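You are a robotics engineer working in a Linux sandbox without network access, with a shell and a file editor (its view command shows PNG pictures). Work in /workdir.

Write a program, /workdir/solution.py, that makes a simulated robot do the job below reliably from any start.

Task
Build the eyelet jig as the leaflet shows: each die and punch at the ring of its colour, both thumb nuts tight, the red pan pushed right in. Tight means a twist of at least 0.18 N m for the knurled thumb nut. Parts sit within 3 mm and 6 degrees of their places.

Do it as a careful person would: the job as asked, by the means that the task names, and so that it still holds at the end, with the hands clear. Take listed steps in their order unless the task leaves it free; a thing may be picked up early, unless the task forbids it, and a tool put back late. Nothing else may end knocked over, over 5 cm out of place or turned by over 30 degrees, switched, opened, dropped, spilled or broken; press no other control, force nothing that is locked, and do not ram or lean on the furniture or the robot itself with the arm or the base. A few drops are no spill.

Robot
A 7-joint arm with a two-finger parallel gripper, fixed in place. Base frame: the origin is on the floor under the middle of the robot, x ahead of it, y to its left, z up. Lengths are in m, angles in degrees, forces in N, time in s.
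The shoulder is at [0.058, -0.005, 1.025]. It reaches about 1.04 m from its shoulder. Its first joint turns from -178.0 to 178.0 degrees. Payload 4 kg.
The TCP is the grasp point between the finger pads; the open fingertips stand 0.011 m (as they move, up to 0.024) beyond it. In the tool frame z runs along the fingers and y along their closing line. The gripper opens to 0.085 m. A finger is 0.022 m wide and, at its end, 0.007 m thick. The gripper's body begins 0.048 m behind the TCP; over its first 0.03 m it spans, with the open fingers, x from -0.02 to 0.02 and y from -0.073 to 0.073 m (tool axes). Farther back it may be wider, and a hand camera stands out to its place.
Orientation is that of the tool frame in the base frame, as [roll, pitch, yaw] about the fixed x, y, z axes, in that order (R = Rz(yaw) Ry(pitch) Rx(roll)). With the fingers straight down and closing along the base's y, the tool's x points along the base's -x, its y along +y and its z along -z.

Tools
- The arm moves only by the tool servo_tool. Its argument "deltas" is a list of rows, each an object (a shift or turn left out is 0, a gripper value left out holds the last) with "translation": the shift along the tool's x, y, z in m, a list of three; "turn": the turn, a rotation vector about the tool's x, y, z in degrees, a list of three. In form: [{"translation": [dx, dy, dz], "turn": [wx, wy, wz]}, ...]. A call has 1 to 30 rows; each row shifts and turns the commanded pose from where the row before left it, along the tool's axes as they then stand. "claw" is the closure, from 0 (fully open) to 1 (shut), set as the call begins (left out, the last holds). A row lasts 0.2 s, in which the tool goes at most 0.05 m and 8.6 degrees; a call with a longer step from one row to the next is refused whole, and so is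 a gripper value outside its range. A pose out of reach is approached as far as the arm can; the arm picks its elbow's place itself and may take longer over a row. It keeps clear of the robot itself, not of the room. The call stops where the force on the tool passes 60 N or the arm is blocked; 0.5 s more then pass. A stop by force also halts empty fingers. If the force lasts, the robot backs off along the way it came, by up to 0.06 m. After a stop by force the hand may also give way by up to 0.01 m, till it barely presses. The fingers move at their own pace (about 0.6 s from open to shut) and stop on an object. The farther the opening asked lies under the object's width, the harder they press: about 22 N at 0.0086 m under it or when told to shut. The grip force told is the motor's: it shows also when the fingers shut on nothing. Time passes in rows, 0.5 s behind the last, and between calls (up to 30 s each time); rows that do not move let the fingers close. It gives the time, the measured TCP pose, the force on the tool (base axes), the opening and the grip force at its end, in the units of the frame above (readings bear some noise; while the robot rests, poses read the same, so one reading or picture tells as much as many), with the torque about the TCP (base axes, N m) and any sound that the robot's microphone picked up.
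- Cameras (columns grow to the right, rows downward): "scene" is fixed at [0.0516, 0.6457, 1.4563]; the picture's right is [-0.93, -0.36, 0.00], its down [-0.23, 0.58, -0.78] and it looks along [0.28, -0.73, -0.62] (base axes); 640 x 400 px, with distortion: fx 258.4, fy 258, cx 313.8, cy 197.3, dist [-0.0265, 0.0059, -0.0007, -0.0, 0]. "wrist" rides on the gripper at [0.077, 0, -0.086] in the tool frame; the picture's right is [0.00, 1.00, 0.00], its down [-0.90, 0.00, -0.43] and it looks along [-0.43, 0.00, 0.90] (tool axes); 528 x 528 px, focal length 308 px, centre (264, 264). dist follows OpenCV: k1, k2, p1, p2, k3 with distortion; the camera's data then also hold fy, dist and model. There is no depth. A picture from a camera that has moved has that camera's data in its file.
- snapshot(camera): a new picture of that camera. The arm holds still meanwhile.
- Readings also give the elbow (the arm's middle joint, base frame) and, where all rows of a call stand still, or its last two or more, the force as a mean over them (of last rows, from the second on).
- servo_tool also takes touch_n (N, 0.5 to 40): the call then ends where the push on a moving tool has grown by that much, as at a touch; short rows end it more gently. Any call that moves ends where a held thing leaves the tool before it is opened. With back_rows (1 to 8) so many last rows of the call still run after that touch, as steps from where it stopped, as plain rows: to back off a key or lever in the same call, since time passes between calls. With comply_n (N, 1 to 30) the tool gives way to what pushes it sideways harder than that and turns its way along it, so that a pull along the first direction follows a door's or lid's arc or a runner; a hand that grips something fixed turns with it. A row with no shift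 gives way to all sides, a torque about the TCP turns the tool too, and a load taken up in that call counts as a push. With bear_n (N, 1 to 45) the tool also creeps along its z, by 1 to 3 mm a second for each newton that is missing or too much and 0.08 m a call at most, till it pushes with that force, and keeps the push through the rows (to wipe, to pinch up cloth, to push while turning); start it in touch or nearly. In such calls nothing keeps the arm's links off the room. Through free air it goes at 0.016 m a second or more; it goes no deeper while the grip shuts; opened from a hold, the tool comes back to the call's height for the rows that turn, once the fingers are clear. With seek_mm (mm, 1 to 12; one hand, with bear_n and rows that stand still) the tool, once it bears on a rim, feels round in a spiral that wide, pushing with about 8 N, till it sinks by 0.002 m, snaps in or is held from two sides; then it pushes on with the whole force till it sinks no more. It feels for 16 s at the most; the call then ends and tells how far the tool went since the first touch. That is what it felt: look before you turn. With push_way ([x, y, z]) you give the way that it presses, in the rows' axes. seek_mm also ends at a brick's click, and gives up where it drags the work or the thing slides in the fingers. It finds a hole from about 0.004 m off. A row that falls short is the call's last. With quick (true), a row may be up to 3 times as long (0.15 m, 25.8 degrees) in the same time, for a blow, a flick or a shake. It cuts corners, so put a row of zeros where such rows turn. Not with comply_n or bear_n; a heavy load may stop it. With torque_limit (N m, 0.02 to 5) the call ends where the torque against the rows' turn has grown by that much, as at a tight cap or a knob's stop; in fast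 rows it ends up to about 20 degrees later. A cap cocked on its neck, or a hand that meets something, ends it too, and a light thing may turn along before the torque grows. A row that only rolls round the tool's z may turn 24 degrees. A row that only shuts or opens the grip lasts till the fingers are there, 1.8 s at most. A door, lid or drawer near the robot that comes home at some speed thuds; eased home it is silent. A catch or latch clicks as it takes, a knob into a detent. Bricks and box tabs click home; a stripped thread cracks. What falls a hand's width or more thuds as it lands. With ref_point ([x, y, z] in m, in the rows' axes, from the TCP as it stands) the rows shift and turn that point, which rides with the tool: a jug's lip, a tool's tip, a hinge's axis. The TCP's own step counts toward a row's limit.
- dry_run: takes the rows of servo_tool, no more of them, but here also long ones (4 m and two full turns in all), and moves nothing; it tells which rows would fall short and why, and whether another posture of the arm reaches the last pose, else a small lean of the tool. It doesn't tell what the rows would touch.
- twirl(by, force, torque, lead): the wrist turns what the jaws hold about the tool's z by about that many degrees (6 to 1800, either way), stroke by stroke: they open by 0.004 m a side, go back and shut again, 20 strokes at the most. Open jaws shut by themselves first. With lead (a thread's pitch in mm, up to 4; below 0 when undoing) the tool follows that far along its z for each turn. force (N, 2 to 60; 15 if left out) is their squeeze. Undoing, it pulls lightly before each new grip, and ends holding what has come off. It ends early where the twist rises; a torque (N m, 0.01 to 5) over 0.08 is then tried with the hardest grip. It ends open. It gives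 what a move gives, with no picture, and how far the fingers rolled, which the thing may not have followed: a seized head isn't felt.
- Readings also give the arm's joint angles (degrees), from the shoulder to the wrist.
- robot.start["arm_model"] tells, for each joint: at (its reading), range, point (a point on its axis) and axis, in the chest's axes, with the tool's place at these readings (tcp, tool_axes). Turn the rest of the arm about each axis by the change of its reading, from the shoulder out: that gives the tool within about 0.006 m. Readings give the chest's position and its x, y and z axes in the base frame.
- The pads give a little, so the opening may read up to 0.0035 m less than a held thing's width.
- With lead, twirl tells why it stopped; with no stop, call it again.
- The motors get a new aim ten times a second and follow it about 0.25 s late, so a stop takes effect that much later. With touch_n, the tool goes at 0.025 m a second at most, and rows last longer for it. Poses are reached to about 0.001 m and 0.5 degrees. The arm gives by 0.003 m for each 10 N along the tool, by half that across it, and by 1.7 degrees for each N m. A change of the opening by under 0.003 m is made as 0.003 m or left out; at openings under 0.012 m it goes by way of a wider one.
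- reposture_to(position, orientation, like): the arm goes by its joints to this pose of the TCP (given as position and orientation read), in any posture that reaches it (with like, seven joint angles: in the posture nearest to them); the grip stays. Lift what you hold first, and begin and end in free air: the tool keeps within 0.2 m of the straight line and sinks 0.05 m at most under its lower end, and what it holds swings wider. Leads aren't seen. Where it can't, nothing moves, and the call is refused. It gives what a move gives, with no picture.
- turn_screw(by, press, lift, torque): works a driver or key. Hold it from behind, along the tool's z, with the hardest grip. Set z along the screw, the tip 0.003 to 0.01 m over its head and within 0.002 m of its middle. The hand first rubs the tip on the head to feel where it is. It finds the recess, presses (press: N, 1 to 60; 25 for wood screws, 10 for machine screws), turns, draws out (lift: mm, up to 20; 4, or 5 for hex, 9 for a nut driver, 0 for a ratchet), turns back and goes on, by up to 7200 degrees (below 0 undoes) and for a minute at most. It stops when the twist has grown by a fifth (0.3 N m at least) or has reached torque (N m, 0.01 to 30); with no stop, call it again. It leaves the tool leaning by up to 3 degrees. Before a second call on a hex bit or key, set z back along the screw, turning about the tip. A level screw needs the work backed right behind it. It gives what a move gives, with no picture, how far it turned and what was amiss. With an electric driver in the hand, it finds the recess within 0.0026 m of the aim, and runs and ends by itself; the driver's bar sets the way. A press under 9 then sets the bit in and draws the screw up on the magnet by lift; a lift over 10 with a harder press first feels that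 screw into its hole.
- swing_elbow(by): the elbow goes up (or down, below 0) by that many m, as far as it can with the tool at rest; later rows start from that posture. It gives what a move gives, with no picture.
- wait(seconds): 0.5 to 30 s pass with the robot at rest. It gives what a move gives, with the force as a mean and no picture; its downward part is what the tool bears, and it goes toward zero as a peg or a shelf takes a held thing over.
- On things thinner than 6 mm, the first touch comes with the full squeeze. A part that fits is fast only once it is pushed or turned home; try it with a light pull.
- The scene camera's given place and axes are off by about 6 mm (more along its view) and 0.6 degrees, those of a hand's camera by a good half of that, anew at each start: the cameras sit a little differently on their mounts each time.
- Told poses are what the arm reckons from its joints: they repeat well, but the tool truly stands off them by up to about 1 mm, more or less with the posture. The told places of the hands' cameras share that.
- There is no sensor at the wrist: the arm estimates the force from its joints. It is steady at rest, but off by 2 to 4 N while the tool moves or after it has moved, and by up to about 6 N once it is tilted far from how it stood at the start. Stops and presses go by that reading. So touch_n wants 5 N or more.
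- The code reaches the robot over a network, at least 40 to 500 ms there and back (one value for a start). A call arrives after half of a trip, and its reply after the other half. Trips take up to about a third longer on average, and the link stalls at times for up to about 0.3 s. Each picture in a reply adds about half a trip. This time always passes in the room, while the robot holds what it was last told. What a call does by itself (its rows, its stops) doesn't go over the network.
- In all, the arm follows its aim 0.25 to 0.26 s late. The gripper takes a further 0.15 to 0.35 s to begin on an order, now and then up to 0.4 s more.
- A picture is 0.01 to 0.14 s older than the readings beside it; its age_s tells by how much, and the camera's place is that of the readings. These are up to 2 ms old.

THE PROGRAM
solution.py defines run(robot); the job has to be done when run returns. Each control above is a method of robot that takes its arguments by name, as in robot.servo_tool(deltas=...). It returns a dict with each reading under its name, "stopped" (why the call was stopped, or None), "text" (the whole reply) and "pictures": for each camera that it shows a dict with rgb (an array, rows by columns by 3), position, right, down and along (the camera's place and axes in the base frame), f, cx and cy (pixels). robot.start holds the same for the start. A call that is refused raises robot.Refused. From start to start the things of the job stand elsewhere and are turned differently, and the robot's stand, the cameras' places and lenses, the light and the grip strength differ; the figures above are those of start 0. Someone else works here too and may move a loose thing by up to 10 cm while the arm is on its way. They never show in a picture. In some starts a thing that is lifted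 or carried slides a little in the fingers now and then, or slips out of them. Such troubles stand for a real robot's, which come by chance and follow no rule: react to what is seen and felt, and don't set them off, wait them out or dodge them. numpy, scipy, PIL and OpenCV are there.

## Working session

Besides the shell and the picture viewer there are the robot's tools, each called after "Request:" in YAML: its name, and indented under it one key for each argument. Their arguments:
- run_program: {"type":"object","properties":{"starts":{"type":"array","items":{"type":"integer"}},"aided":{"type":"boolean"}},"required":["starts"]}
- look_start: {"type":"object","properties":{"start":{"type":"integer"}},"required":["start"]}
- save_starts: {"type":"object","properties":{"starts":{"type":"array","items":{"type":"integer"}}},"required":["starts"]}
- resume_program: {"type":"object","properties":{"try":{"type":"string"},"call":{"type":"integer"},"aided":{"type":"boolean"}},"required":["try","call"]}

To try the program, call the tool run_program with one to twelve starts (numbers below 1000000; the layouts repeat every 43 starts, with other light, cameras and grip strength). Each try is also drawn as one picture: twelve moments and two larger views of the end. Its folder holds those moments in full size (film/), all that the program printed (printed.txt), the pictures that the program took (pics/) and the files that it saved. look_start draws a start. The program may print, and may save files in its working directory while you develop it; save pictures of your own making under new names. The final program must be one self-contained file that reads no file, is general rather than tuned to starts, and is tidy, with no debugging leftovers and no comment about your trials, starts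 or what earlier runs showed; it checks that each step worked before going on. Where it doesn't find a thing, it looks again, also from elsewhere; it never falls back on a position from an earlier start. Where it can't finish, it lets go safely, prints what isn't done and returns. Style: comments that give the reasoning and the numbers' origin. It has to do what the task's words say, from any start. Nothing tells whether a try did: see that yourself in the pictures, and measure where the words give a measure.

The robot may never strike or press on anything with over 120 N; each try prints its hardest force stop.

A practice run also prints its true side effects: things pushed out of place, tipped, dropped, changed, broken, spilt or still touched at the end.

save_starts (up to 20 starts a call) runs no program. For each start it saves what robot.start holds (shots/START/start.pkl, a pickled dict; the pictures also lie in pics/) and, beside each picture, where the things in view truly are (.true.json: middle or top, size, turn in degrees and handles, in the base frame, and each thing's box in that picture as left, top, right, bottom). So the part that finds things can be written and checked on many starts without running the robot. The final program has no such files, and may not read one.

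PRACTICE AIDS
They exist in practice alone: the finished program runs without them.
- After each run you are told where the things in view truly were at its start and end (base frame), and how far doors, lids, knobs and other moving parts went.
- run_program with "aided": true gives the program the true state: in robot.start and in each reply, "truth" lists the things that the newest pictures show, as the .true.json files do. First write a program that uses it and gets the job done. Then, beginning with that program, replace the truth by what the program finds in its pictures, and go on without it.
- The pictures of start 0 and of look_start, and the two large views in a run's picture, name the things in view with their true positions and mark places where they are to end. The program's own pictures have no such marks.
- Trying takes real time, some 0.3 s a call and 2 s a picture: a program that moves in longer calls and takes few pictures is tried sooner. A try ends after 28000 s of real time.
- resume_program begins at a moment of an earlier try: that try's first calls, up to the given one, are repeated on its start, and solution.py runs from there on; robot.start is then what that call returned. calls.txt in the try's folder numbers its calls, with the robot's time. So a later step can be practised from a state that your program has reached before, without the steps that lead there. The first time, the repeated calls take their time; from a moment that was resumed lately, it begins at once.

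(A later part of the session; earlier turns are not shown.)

```bash
cd /workdir && cat src/g_bench.py; cat build.sh; cat x_debug.py
```

```text
# ---------------------------------------------------------------------------
# Keeping track of the bench
# ---------------------------------------------------------------------------

THREAD = 7.3 * MM  # how far above the bridge a nut's thread first meets the stud's
# Lines along which the bench is scanned: how far behind the base they run, and the hand's lean.
LINES, OUTER_LINES = ((0.03, 0), (-0.09, 15)), ((0.1, 25), (-0.16, 0))


class Seat:
    """A part's place on the base (mm); the part first meets the jig `entry` short of it.

    `short` is how far the part in the seat is from its place, and None while the seat is empty.
    """

    def __init__(self, kind, colour, place, entry):
        self.kind, self.colour = kind, colour
        self.place, self.entry = np.array(place) * MM, entry * MM
        self.way = np.array([0.0, -1.0, 0.0]) if kind == "pan" else UP
        self.short, self.done = None, False

    def __str__(self):
        return f"{self.colour} {self.kind}"

    def part(self, base, short=0.0):
        return Thing(self.kind, base.world(self.place + self.way * short), base.R, self.colour)

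    def takes(self, part):
        return (part.kind, part.colour) == (self.kind, self.colour)

    def goals(self, base):
        if self.kind == "pan":
            return [pan_goal(base)]
        part = self.part(base)
        return [Goal(part.at(part.p, rot(2, turn) @ part.R), from_above(self.entry + 7 * MM))
                for turn in range(0, 360, 180 if self.kind == "bridge" else 15)]

    def measure(self, base, views, others, shorts=None):
        """The likeliest of these values of `short` by the pictures, or None if no part shows.
        A part has about 0.7 mm of play in its seat."""
        shorts = np.arange(-2 * MM, self.entry + 20 * MM, MM) if shorts is None else shorts
        play = lattice(*[spread(0.7 * MM, 0.7 * MM)] * 2, [0]) @ base.R.T
        play = play[np.abs(play @ base.R @ self.way) < 1e-6]
        scores = [agreement(self.part(base, short), views, others, play).max() for short in shorts]
        short = shorts[np.argmax(scores)]
        # A nut's knurl and its like colour hide its edges against the bridge.
        score = max(scores) + 0.15 * (self.kind == "nut")
        there = recognised(score, self.part(base, short), views, others)
        if not there or short > self.entry - 1.5 * MM:
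            return None
        return THREAD if self.kind == "nut" else max(short, 0.0)


def leaflet_steps(brass_side):
    """The seats in the leaflet's order. The dies' shanks are 11 mm long, the spacers 30 mm."""
    rings = (("brass", brass_side * RING_X), ("black", -brass_side * RING_X))
    studs, bridge = (-STUD_X, STUD_X), BASE_TOP + 30
    return ([Seat("pan", "red", PAN_HOME, 63)]
            + [Seat("die", colour, (x, 0, BASE_TOP - 11), 11) for colour, x in rings]
            + [Seat("spacer", "steel", (x, 0, BASE_TOP), STUD_TOP - BASE_TOP) for x in studs]
            + [Seat("bridge", "steel", (0, 0, bridge), STUD_TOP - bridge)]
            + [Seat("nut", "steel", (x, 0, bridge + 16), STUD_TOP - bridge - 16) for x in studs]
            + [Seat("punch", colour, (x, 0, BASE_TOP + 10), 36) for colour, x in rings])


class Bench:
    """What is known of the bench, and the looking that keeps it up to date."""

    def __init__(self, arm):
        self.arm = arm
        self.base, self.ground, self.back = None, None, 0.0
        self.loose, self.walls, self.seats = [], [], leaflet_steps(-1)
        self.held = None  # the part in the fingers, in the tool's frame
        self.mirages = []  # parts that were not there when the fingers came
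        self.daring = 0.0  # how much of the safe gaps is given up after an impasse

    @property
    def in_hand(self):
        """A list with the held part, or an empty one."""
        return [carried(self.held, self.arm.p, self.arm.R)] if self.held else []

    def seated(self, but=None, base=None):
        return [seat.part(base or self.base, seat.short) for seat in self.seats
                if seat.short is not None and seat is not but]

    def things(self, but=None):
        """All that stands on the bench, but for one thing or the part in one seat."""
        return [thing for thing in [self.base] + self.loose + self.seated(but) if thing is not but]

    def stage(self):
        """The unfinished seats of the leaflet's current step."""
        todo = [seat for seat in self.seats if not seat.done]
        return [seat for seat in todo if seat.kind == todo[0].kind]

    def missing(self):
        wanted = [(seat.kind, seat.colour) for seat in self.seats if seat.short is None]
        for part in self.loose:
            if (part.kind, part.colour) in wanted:
                wanted.remove((part.kind, part.colour))
        return wanted

    def room(self, things):
        fixtures = self.walls + [self.ground] if self.ground else self.walls
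        return Room(things, fixtures, self.base.p[2], self.daring)

    def travel(self, route):
        """Follows a route. A wandering elbow could take a nearly straight wrist past straight, so
        the elbow is then put right more often."""
        arm = self.arm
        rows = 30 if all(arm.joints(*pose)[5] > 27 for pose in route) else 10
        for first in range(0, len(route), rows):
            stop = arm.follow(route[first:first + rows])
            if stop:
                raise Setback(stop)
            arm.raise_elbow()

    def rise(self, azimuth):
        """Goes up to shoulder height, which is above the leaflets, and there by the joints to a
        pose that looks down on the bench."""
        arm = self.arm
        height = arm.shoulder[2] + 0.055
        arm.line(np.r_[arm.aim_p[:2], max(arm.aim_p[2], height)])
        R = rot(2, azimuth) @ rot(1, -8) @ tool_frame(self.side() * 90)
        arm.repose(np.r_[(arm.shoulder + level(azimuth) * 0.5)[:2], height], R)

    def go(self, p, R):
        """Travels to a pose. If there is no route, the empty hand starts afresh from above."""
        arm, room = self.arm, self.room(self.things())
        route = plan_route(arm, room, (p, R), arm.width, self.held, self.ground)
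        if route is None and not self.held:
            self.rise(arm.azimuth(p))
            route = plan_route(arm, room, (p, R), arm.width)
        if route is None:
            raise Setback("there is no clear way")
        self.travel(route)

    def look_at(self, target, swing, distance, lean=0, shift=(0, 0)):
        """A list with a view of the target, or an empty one if the hand can't get there."""
        arm, room = self.arm, self.room(self.things())
        for more in (0, 10, 20):
            pose = arm.gaze(target, swing, distance, lean + more, shift)
            if pose and room.gaps(hand(*pose, OPEN)).min() > AMPLE:
                route = plan_route(arm, room, pose, arm.width)
                if route is not None:
                    self.travel(route)
                    return [arm.look()]
        return []

    def look_about(self, target, distance):
        """Views of the target from four sides."""
        if self.arm.astray():
            self.rise(self.arm.azimuth(target))
        side = self.side()
        self.arm.grip(OPEN)
        views = [view for swing, lean in ((125, 0), (45, 20), (-45, 0), (-125, 20))
                 for view in self.look_at(target, side * swing, distance, lean)]
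        if not views:
            self.rise(self.arm.azimuth(target))
            raise Setback("the hand finds no way to look at the work")
        return views

    def side(self):
        """+1 or -1: the way in which the camera is now swung round from the far side."""
        return math.copysign(1, wrap(bearing(self.arm.R[:, 0]) - self.arm.azimuth(self.arm.p)))

    def find_base(self):
        """Looks ahead, left and right. Views 30 degrees apart overlap by the base's length; each
        new search starts elsewhere."""
        arm = self.arm
        arm.grip(OPEN)
        first = 12 + 11 * (len(arm.mishaps) % 3)
        for azimuth in first + np.r_[0:91:30, 45:-76:-30]:
            self.rise(azimuth)
            view = arm.look()
            self.base = spot_base(view)
            if self.base:
                self.walls, self.back = find_leaflets([view], self.base, arm.azimuth(self.base.p))
                return
        raise Impasse("the base is not to be seen")

    def fit_mount(self, views, freedom):
        """Fits the base and the camera's mount, whose likely error the robot's data give."""
        likely, found = np.diag([4 * MM] * 3 + [0.006] * 3), []
        for view in views:
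            score, base = fit(self.base, [view], (), 9 * MM, spread(2, 1), freedom_of(z=5))
            found += matches(base, [view], (), 1.5) if score > 0.5 else []
        if len(found) < 4:
            raise Setback("the base is not where it seemed")
        self.base = settle_on(self.base, found, freedom, 1.0, likely)
        views = [match[0] for match in found]
        for reach in (3.0, 2.0, 1.5):
            found = matches(self.base, views, (), reach)
            self.base = settle_on(self.base, found, freedom, reach / 3, likely)
        if min(agreement(self.base, [view])[0] for view in views) < 0.5:
            raise Setback("the base was moved")

    def feel_height(self):
        """Pictures can't tell a high bench from a low camera, so the shut fingers feel the base."""
        arm, top = self.arm, self.base.world(UP * BASE_TOP * MM)
        outward = level(arm.azimuth(top))
        across = self.base.R[:, 1] * math.copysign(1, self.base.R[:, 1] @ outward)
        p = top - across * 0.024 + UP * fingertip(0)
        poses = [(p, tool_frame(bearing(across) + turn, 0)) for turn in (90, -90, 0)]
        p, R = min(poses, key=lambda pose: arm.strain(*pose) + 0.1 * norm(pose[1] - arm.R))
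        self.go(p + UP * 0.07, R)
        arm.grip(0)
        touched = arm.line(p + UP * 0.025) or arm.line(p - UP * 0.02, step=2 * MM, touch_n=TOUCH)
        error = arm.p[2] - p[2]
        arm.line(p + UP * 0.07)
        arm.grip(OPEN)
        if not touched or abs(error) > 0.019:
            raise Setback("the base's top is not where it seemed")
        self.base = self.base.at(self.base.p + UP * error)

    def scan(self, lines):
        """Views along the bench."""
        views, R = [], rot(2, self.back)
        for behind, lean in lines:
            side = -self.side() if views else self.side()
            along = math.copysign(1, (self.arm.p - self.base.p) @ R[:, 1])
            # The parts lie within 0.3 m of the base, and the camera looks 0.1 m to one side.
            for aside in np.linspace(0.28, -0.28, 5) * along:
                views += self.look_at(self.base.p + R @ (behind, aside, 0), side * 90, 0.23, lean)
        return views

    def calibrate(self):
        """Finds the base, the bench's height and the camera's mount."""
        self.loose, self.ground = [], None
        self.arm.mount[:] = 0
        self.find_base()
        top, side, views = self.base.world(UP * BASE_TOP * MM), self.side(), []
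        # Views from four sides, with the base in different corners, tell the mount's six errors.
        for swing, shift in zip((135, 45, -45, -135), [(-0.03, 0.05), (0, -0.04)] * 2):
            views += self.look_at(top, side * swing, 0.14, shift=shift)
        self.fit_mount(views, freedom_of(z=8))
        self.feel_height()
        views += self.scan(LINES)
        self.fit_mount(showing(self.base, views, 12), freedom_of())
        chart = Chart(showing(self.base, views), top, 0.05, yaw=self.base.yaw)
        brass = chart.share(BRASS)
        self.seats = leaflet_steps(np.sign(brass.sum(1) @ np.sign(chart.steps)) or -1)
        return views

    def locate_base(self, views):
        """Finds the base again, with all that is built on it: where it was, or else further off."""
        def near(base, reach):
            for reach in (reach, 2 * MM):
                score, base = fit(base, showing(base, views), self.loose + self.seated(base=base),
                                  reach, spread(6, 2))
            return score, base

        fits = [near(self.base, 8 * MM)]
        if fits[0][0] < 0.62:
            yaws = round(self.base.yaw) + spread(60, 10)
            seeds = Chart(views, self.base.p, 0.25).candidates("base", "blue", 0, yaws, 3)
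            fits += [near(self.base, 35 * MM)] + [near(seed, 15 * MM) for _, seed in seeds]
        # A part that has fallen on the base can hide a third of its edges.
        score, base = max(fits, key=lambda found: found[0])
        if score < 0.4:
            raise Setback("the base is not where it was")
        self.base = base

    def take_stock(self, views, centre, reach, fewest=3):
        """Forgets the loose things within reach of a point, and finds what is there now. A faint
        part has to show in the `fewest` views, and not where the fingers found nothing twice."""
        def credible(part):
            return len(showing(part, views)) >= fewest and sum(
                norm(part.middle - mirage.middle) < 0.015 for mirage in self.mirages) < 2

        if len(showing(self.base, views)) > 1:
            self.locate_base(views)
            close = showing(self.base, views)
            for seat in self.stage():
                # A nut that was felt on its stud can't have left it.
                if seat.kind != "nut" or seat.short is None:
                    seat.short = seat.measure(self.base, close, self.things(seat))
        self.loose = [part for part in self.loose if norm((part.middle - centre)[:2]) > reach
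                      or len(showing(part, views)) < 3]
        wanted, known = self.missing(), self.things() + self.walls[1:]
        if all(part.kind != "block" for part in self.loose):
            wanted.append(("block", "wood"))
        self.loose += find_parts(views, centre, reach + 0.09, wanted, known, self.ground, credible)

    def survey(self, views):
        """Takes stock of the whole bench; with more views, from elsewhere, if a part is missing."""
        for lines, fewest in (((), 3), (OUTER_LINES, 1)):
            views = views + self.scan(lines)
            self.walls, self.back = find_leaflets(views, self.base, self.back)
            self.take_stock(views, self.base.p, 0.34, fewest)
            if not self.missing():
                break
        self.ground = Ground(views, self.base.p, self.back, self.things() + self.walls[1:])

    def look_round(self, spot):
        """Brings one spot up to date, and the whole bench if a part is missing then."""
        spot = np.r_[spot[:2], self.base.p[2]]
        views = self.look_about(spot, 0.2)
        self.take_stock(views, spot, 0.08)
        if self.missing():
            self.survey(views + self.scan(LINES))

    def check_base(self, view):
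        """Sees that the base is where it was, unless the hand hides it."""
        others = self.things(self.base) + self.in_hand
        if len(view.outline(self.base, others)[0]) > 40:
            score, base = fit(self.base, [view], others, 2 * MM, ROUND,
                              freedom_of(1.5, 1.5, yaw=0.5))
            if score < 0.4:
                raise Setback("the base is not where it was")
            self.base = base

    def confirm(self):
        """A last look at the finished jig. The pan and the punches are not clamped, so their
        seats are opened again if they are 3 mm out or more."""
        views = self.look_about(self.base.world(UP * BASE_TOP * MM), 0.2)
        self.locate_base(views)
        for seat in self.seats:
            if seat.kind in ("pan", "punch"):
                seat.short = seat.measure(self.base, views, self.things(seat))
                seat.done = seat.short is not None and seat.short < 2.5 * MM
        return not self.stage()
#!/bin/bash
cd /workdir; cat src/[a-z]_*.py > sol.py; cp sol.py solution.py
if [ -n "$1" ]; then cat "$1" >> solution.py; fi


# ---- debugging only ----
import pickle, builtins, time, traceback
np.set_printoptions(precision=1, suppress=True, linewidth=200)
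_L = open('log.txt', 'w'); _J = []; _N = [0]; _D = [0]; _META = []
def log(*a):
    t = _J[0].arm.reply['time_s'] if _J else 0
    builtins.print(f"{t:6.1f} " + '  ' * _D[0], *a, file=_L, flush=True)
def print(*a):
    log('PRINT', *a); builtins.print(*a)
def _s(x):
    if isinstance(x, Thing): return f"<{x} {x.p*1000} y{x.yaw:.0f} t{x.tilt:.0f}>"
    if isinstance(x, Seat): return f"[{x.colour} {x.kind} {x.place[0]*1000:.0f}]"
    if isinstance(x, Grasp): return f"G(h{bearing(x.R[:,0]):.0f} t{np.degrees(np.arcsin(x.R[2,0])):.0f} held{x.held.p*1000})"
    if isinstance(x, Goal): return 'Goal' + _s(x.part)
    if isinstance(x, (bool, float, int, str, np.bool_)) or x is None: return str(x)
    return '.'
def _wrap(cls, name, after=None):
    f = getattr(cls, name)
    def g(self, *a, **k):
        if not _J: _J.append(self)
        log(name, *map(_s, a)); _D[0] += 1
        try:
            r = f(self, *a, **k)
            if after: log('->', after(self, r, *a))
            return r
        finally: _D[0] -= 1
    setattr(cls, name, g)
for n in 'find_base calibrate look_round pick put_down put_aside clear_round slide fit_in fasten recover set_down line_up let_go'.split(): _wrap(Job, n)
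_wrap(Job, 'fit_mount', lambda s, r, *a: f"{_s(s.base)} {s.arm.mount[:3]*1000} {np.degrees(s.arm.mount[3:])}")
_wrap(Job, 'feel_height', lambda s, r: _s(s.base))
_wrap(Job, 'take_stock', lambda s, r, *a: ' '.join(map(_s, s.things())) + f" missing {s.missing()}")
_wrap(Job, 'take', lambda s, r, *a: f"w{s.width*1000:.1f} f{s.arm.reply['grip_force']} held{s.held.p*1000}")
_wrap(Job, 'drive', lambda s, r, seat: f"{r} rel{s.base.local(carried(s.held,s.arm.p,s.arm.R).p)*1000-seat.place*1000}")
_wrap(Job, 'inspect')
_wrap(Job, 'screw_down', lambda s, r, seat: f"{r} {seat.short*1000:.1f}")
_wrap(Job, 'confirm', lambda s, r: r)
_wrap(Job, 'survey', lambda s, r, *a: _s(s.seats[1]))
_measure = Seat.measure
def measure(self, base, views, others, shorts=None):
    r = _measure(self, base, views, others, shorts); part = self.part(base, r or 0)
    log('measure', _s(self), None if r is None else round(r * 1000, 1), f"a{agreement(part, views, others)[0]:.2f} p{paint_share(part, views, others, PAINT[self.colour]):.2f}")
    return r
Seat.measure = measure
def _fwrap(name, show):
    f = globals()[name]
    def g(*a, **k):
        r = f(*a, **k)
        if sys._getframe(1).f_code.co_name in ('seize', 'check_base', 'check_hold', 'put_down', 'locate_base'):
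            log(name, show(r, *a))
            if name in ('fit', 'fit_held'): _META.append(dict(fn=sys._getframe(1).f_code.co_name, n=_N[0], before=_plain(a[0]), after=_plain(r[1]), score=r[0], others=[_plain(o) for o in a[2]]))
        return r
    globals()[name] = g
import sys
def _plain(t): return (t.kind, t.p, t.R, t.colour)
def _diff(r, t, *a):
    R = _J[0].arm.R
    return f"{t} {r[0]:.2f} d{(r[1].p-t.p)@R*1000} turn{np.degrees(turn_of(r[1].R@t.R.T)@R)}"
_fwrap('fit', _diff); _fwrap('fit_held', _diff)
_look = Arm.look
def look(self):
    o = self.robot.snapshot(camera="wrist"); pic = o["pictures"]["wrist"]; _N[0] += 1
    cv2.imwrite(f'v{_N[0]:03d}.png', pic['rgb'][:, :, ::-1])
    _META.append(dict(fn='look', n=_N[0], pic={k: v for k, v in pic.items() if k != 'rgb'}, p=self.p, R=self.R, width=self.width, mount=self.mount.copy(), truth=o.get('truth')))
    pickle.dump(_META, open('meta.pk', 'wb'))
    if _J[0].ground: log('look', _N[0])
    return View(pic, self.p, self.R, self.width, self.mount)
Arm.look = look
_read = Arm.read; _C = [0]
def read(self, o):
    r = _read(self, o); _C[0] += 1
    extra = [l for l in o['text'].split('\n') if l.split(':')[0] not in ('time_s','position','orientation','ft_force','torque','grip_width','grip_force','joint angles','elbow','chest position','chest axes','stops so far','mean force') and not l.startswith('joints allow') and l.strip()]
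    if _J and (extra or o['stopped']) and sys._getframe(2).f_code.co_name != 'raise_elbow': log('  !', self.p*1000, 'F', o['ft_force'], [e[:90] for e in extra])
    if _J: builtins.print(f"{o['time_s']:.1f} #{_C[0]+_N[0]-1}", sys._getframe(2).f_code.co_name, self.p*1000, 'F', o['ft_force'], 'T', o['torque'], 'w', o['grip_width'], 'q', o['joint angles'], o['stopped'] or '', file=_K, flush=True)
    return r
_K = open('moves.txt', 'w'); Arm.read = read
_step = Job.step
def step(self):
    n = _C[0] + _N[0] - 1; g = self.ground; v = g.chart.views, g.chart.flags, g.chart.layers; rb = self.arm.robot
    g.chart.views = g.chart.flags = g.chart.layers = self.arm.robot = None; rep = self.arm.reply; self.arm.reply = {k: x for k, x in rep.items() if k != 'pictures'}
    if not os.path.exists('ground.pk'): pickle.dump(g.__dict__ | dict(chart=g.chart.__dict__), open('ground.pk', 'wb'))
    pickle.dump(dict(arm=self.arm.__dict__, base=_plain(self.base), loose=[_plain(t) for t in self.loose], back=self.back, walls=[(w.kind, w.p, w.R, w.shape.boxes[0]) for w in self.walls], seats=[s.__dict__ for s in self.seats]), open(f'state{n}.pk', 'wb'))
    g.chart.views, g.chart.flags, g.chart.layers = v; self.arm.robot = rb; self.arm.reply = rep
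    log('STEP', n); _step(self)
Job.step = step
def restore(robot, D, n):
    d = pickle.load(open(f'{D}/state{n}.pk', 'rb')); a = Arm.__new__(Arm); a.__dict__.update(d['arm']); a.robot = robot; j = Job(a)
    j.base = Thing(*d['base']); j.loose = [Thing(*t) for t in d['loose']]; j.back = d['back']; j.walls = [slab(*w) for w in d['walls']]
    for s, x in zip(j.seats, d['seats']): s.__dict__.update(x)
    g = pickle.load(open(f'{D}/ground.pk', 'rb')); j.ground = Ground.__new__(Ground); c = Chart.__new__(Chart); c.__dict__.update(g['chart']); j.ground.__dict__.update(g, chart=c); j.ground.skin = c.cells[j.ground.room < 0] + UP * 0.03
    _J.append(j); return j
import os
_run = run
def run(robot):
    t = time.process_time()
    try: _run(robot)
    except Exception: log(traceback.format_exc()); raise
    finally:
        pickle.dump(_META, open('meta.pk', 'wb')); builtins.print('cpu', round(time.process_time() - t), 't', _J[0].arm.reply['time_s'], 'looks', _N[0], 'done', sum(s.done for s in _J[0].seats))
```

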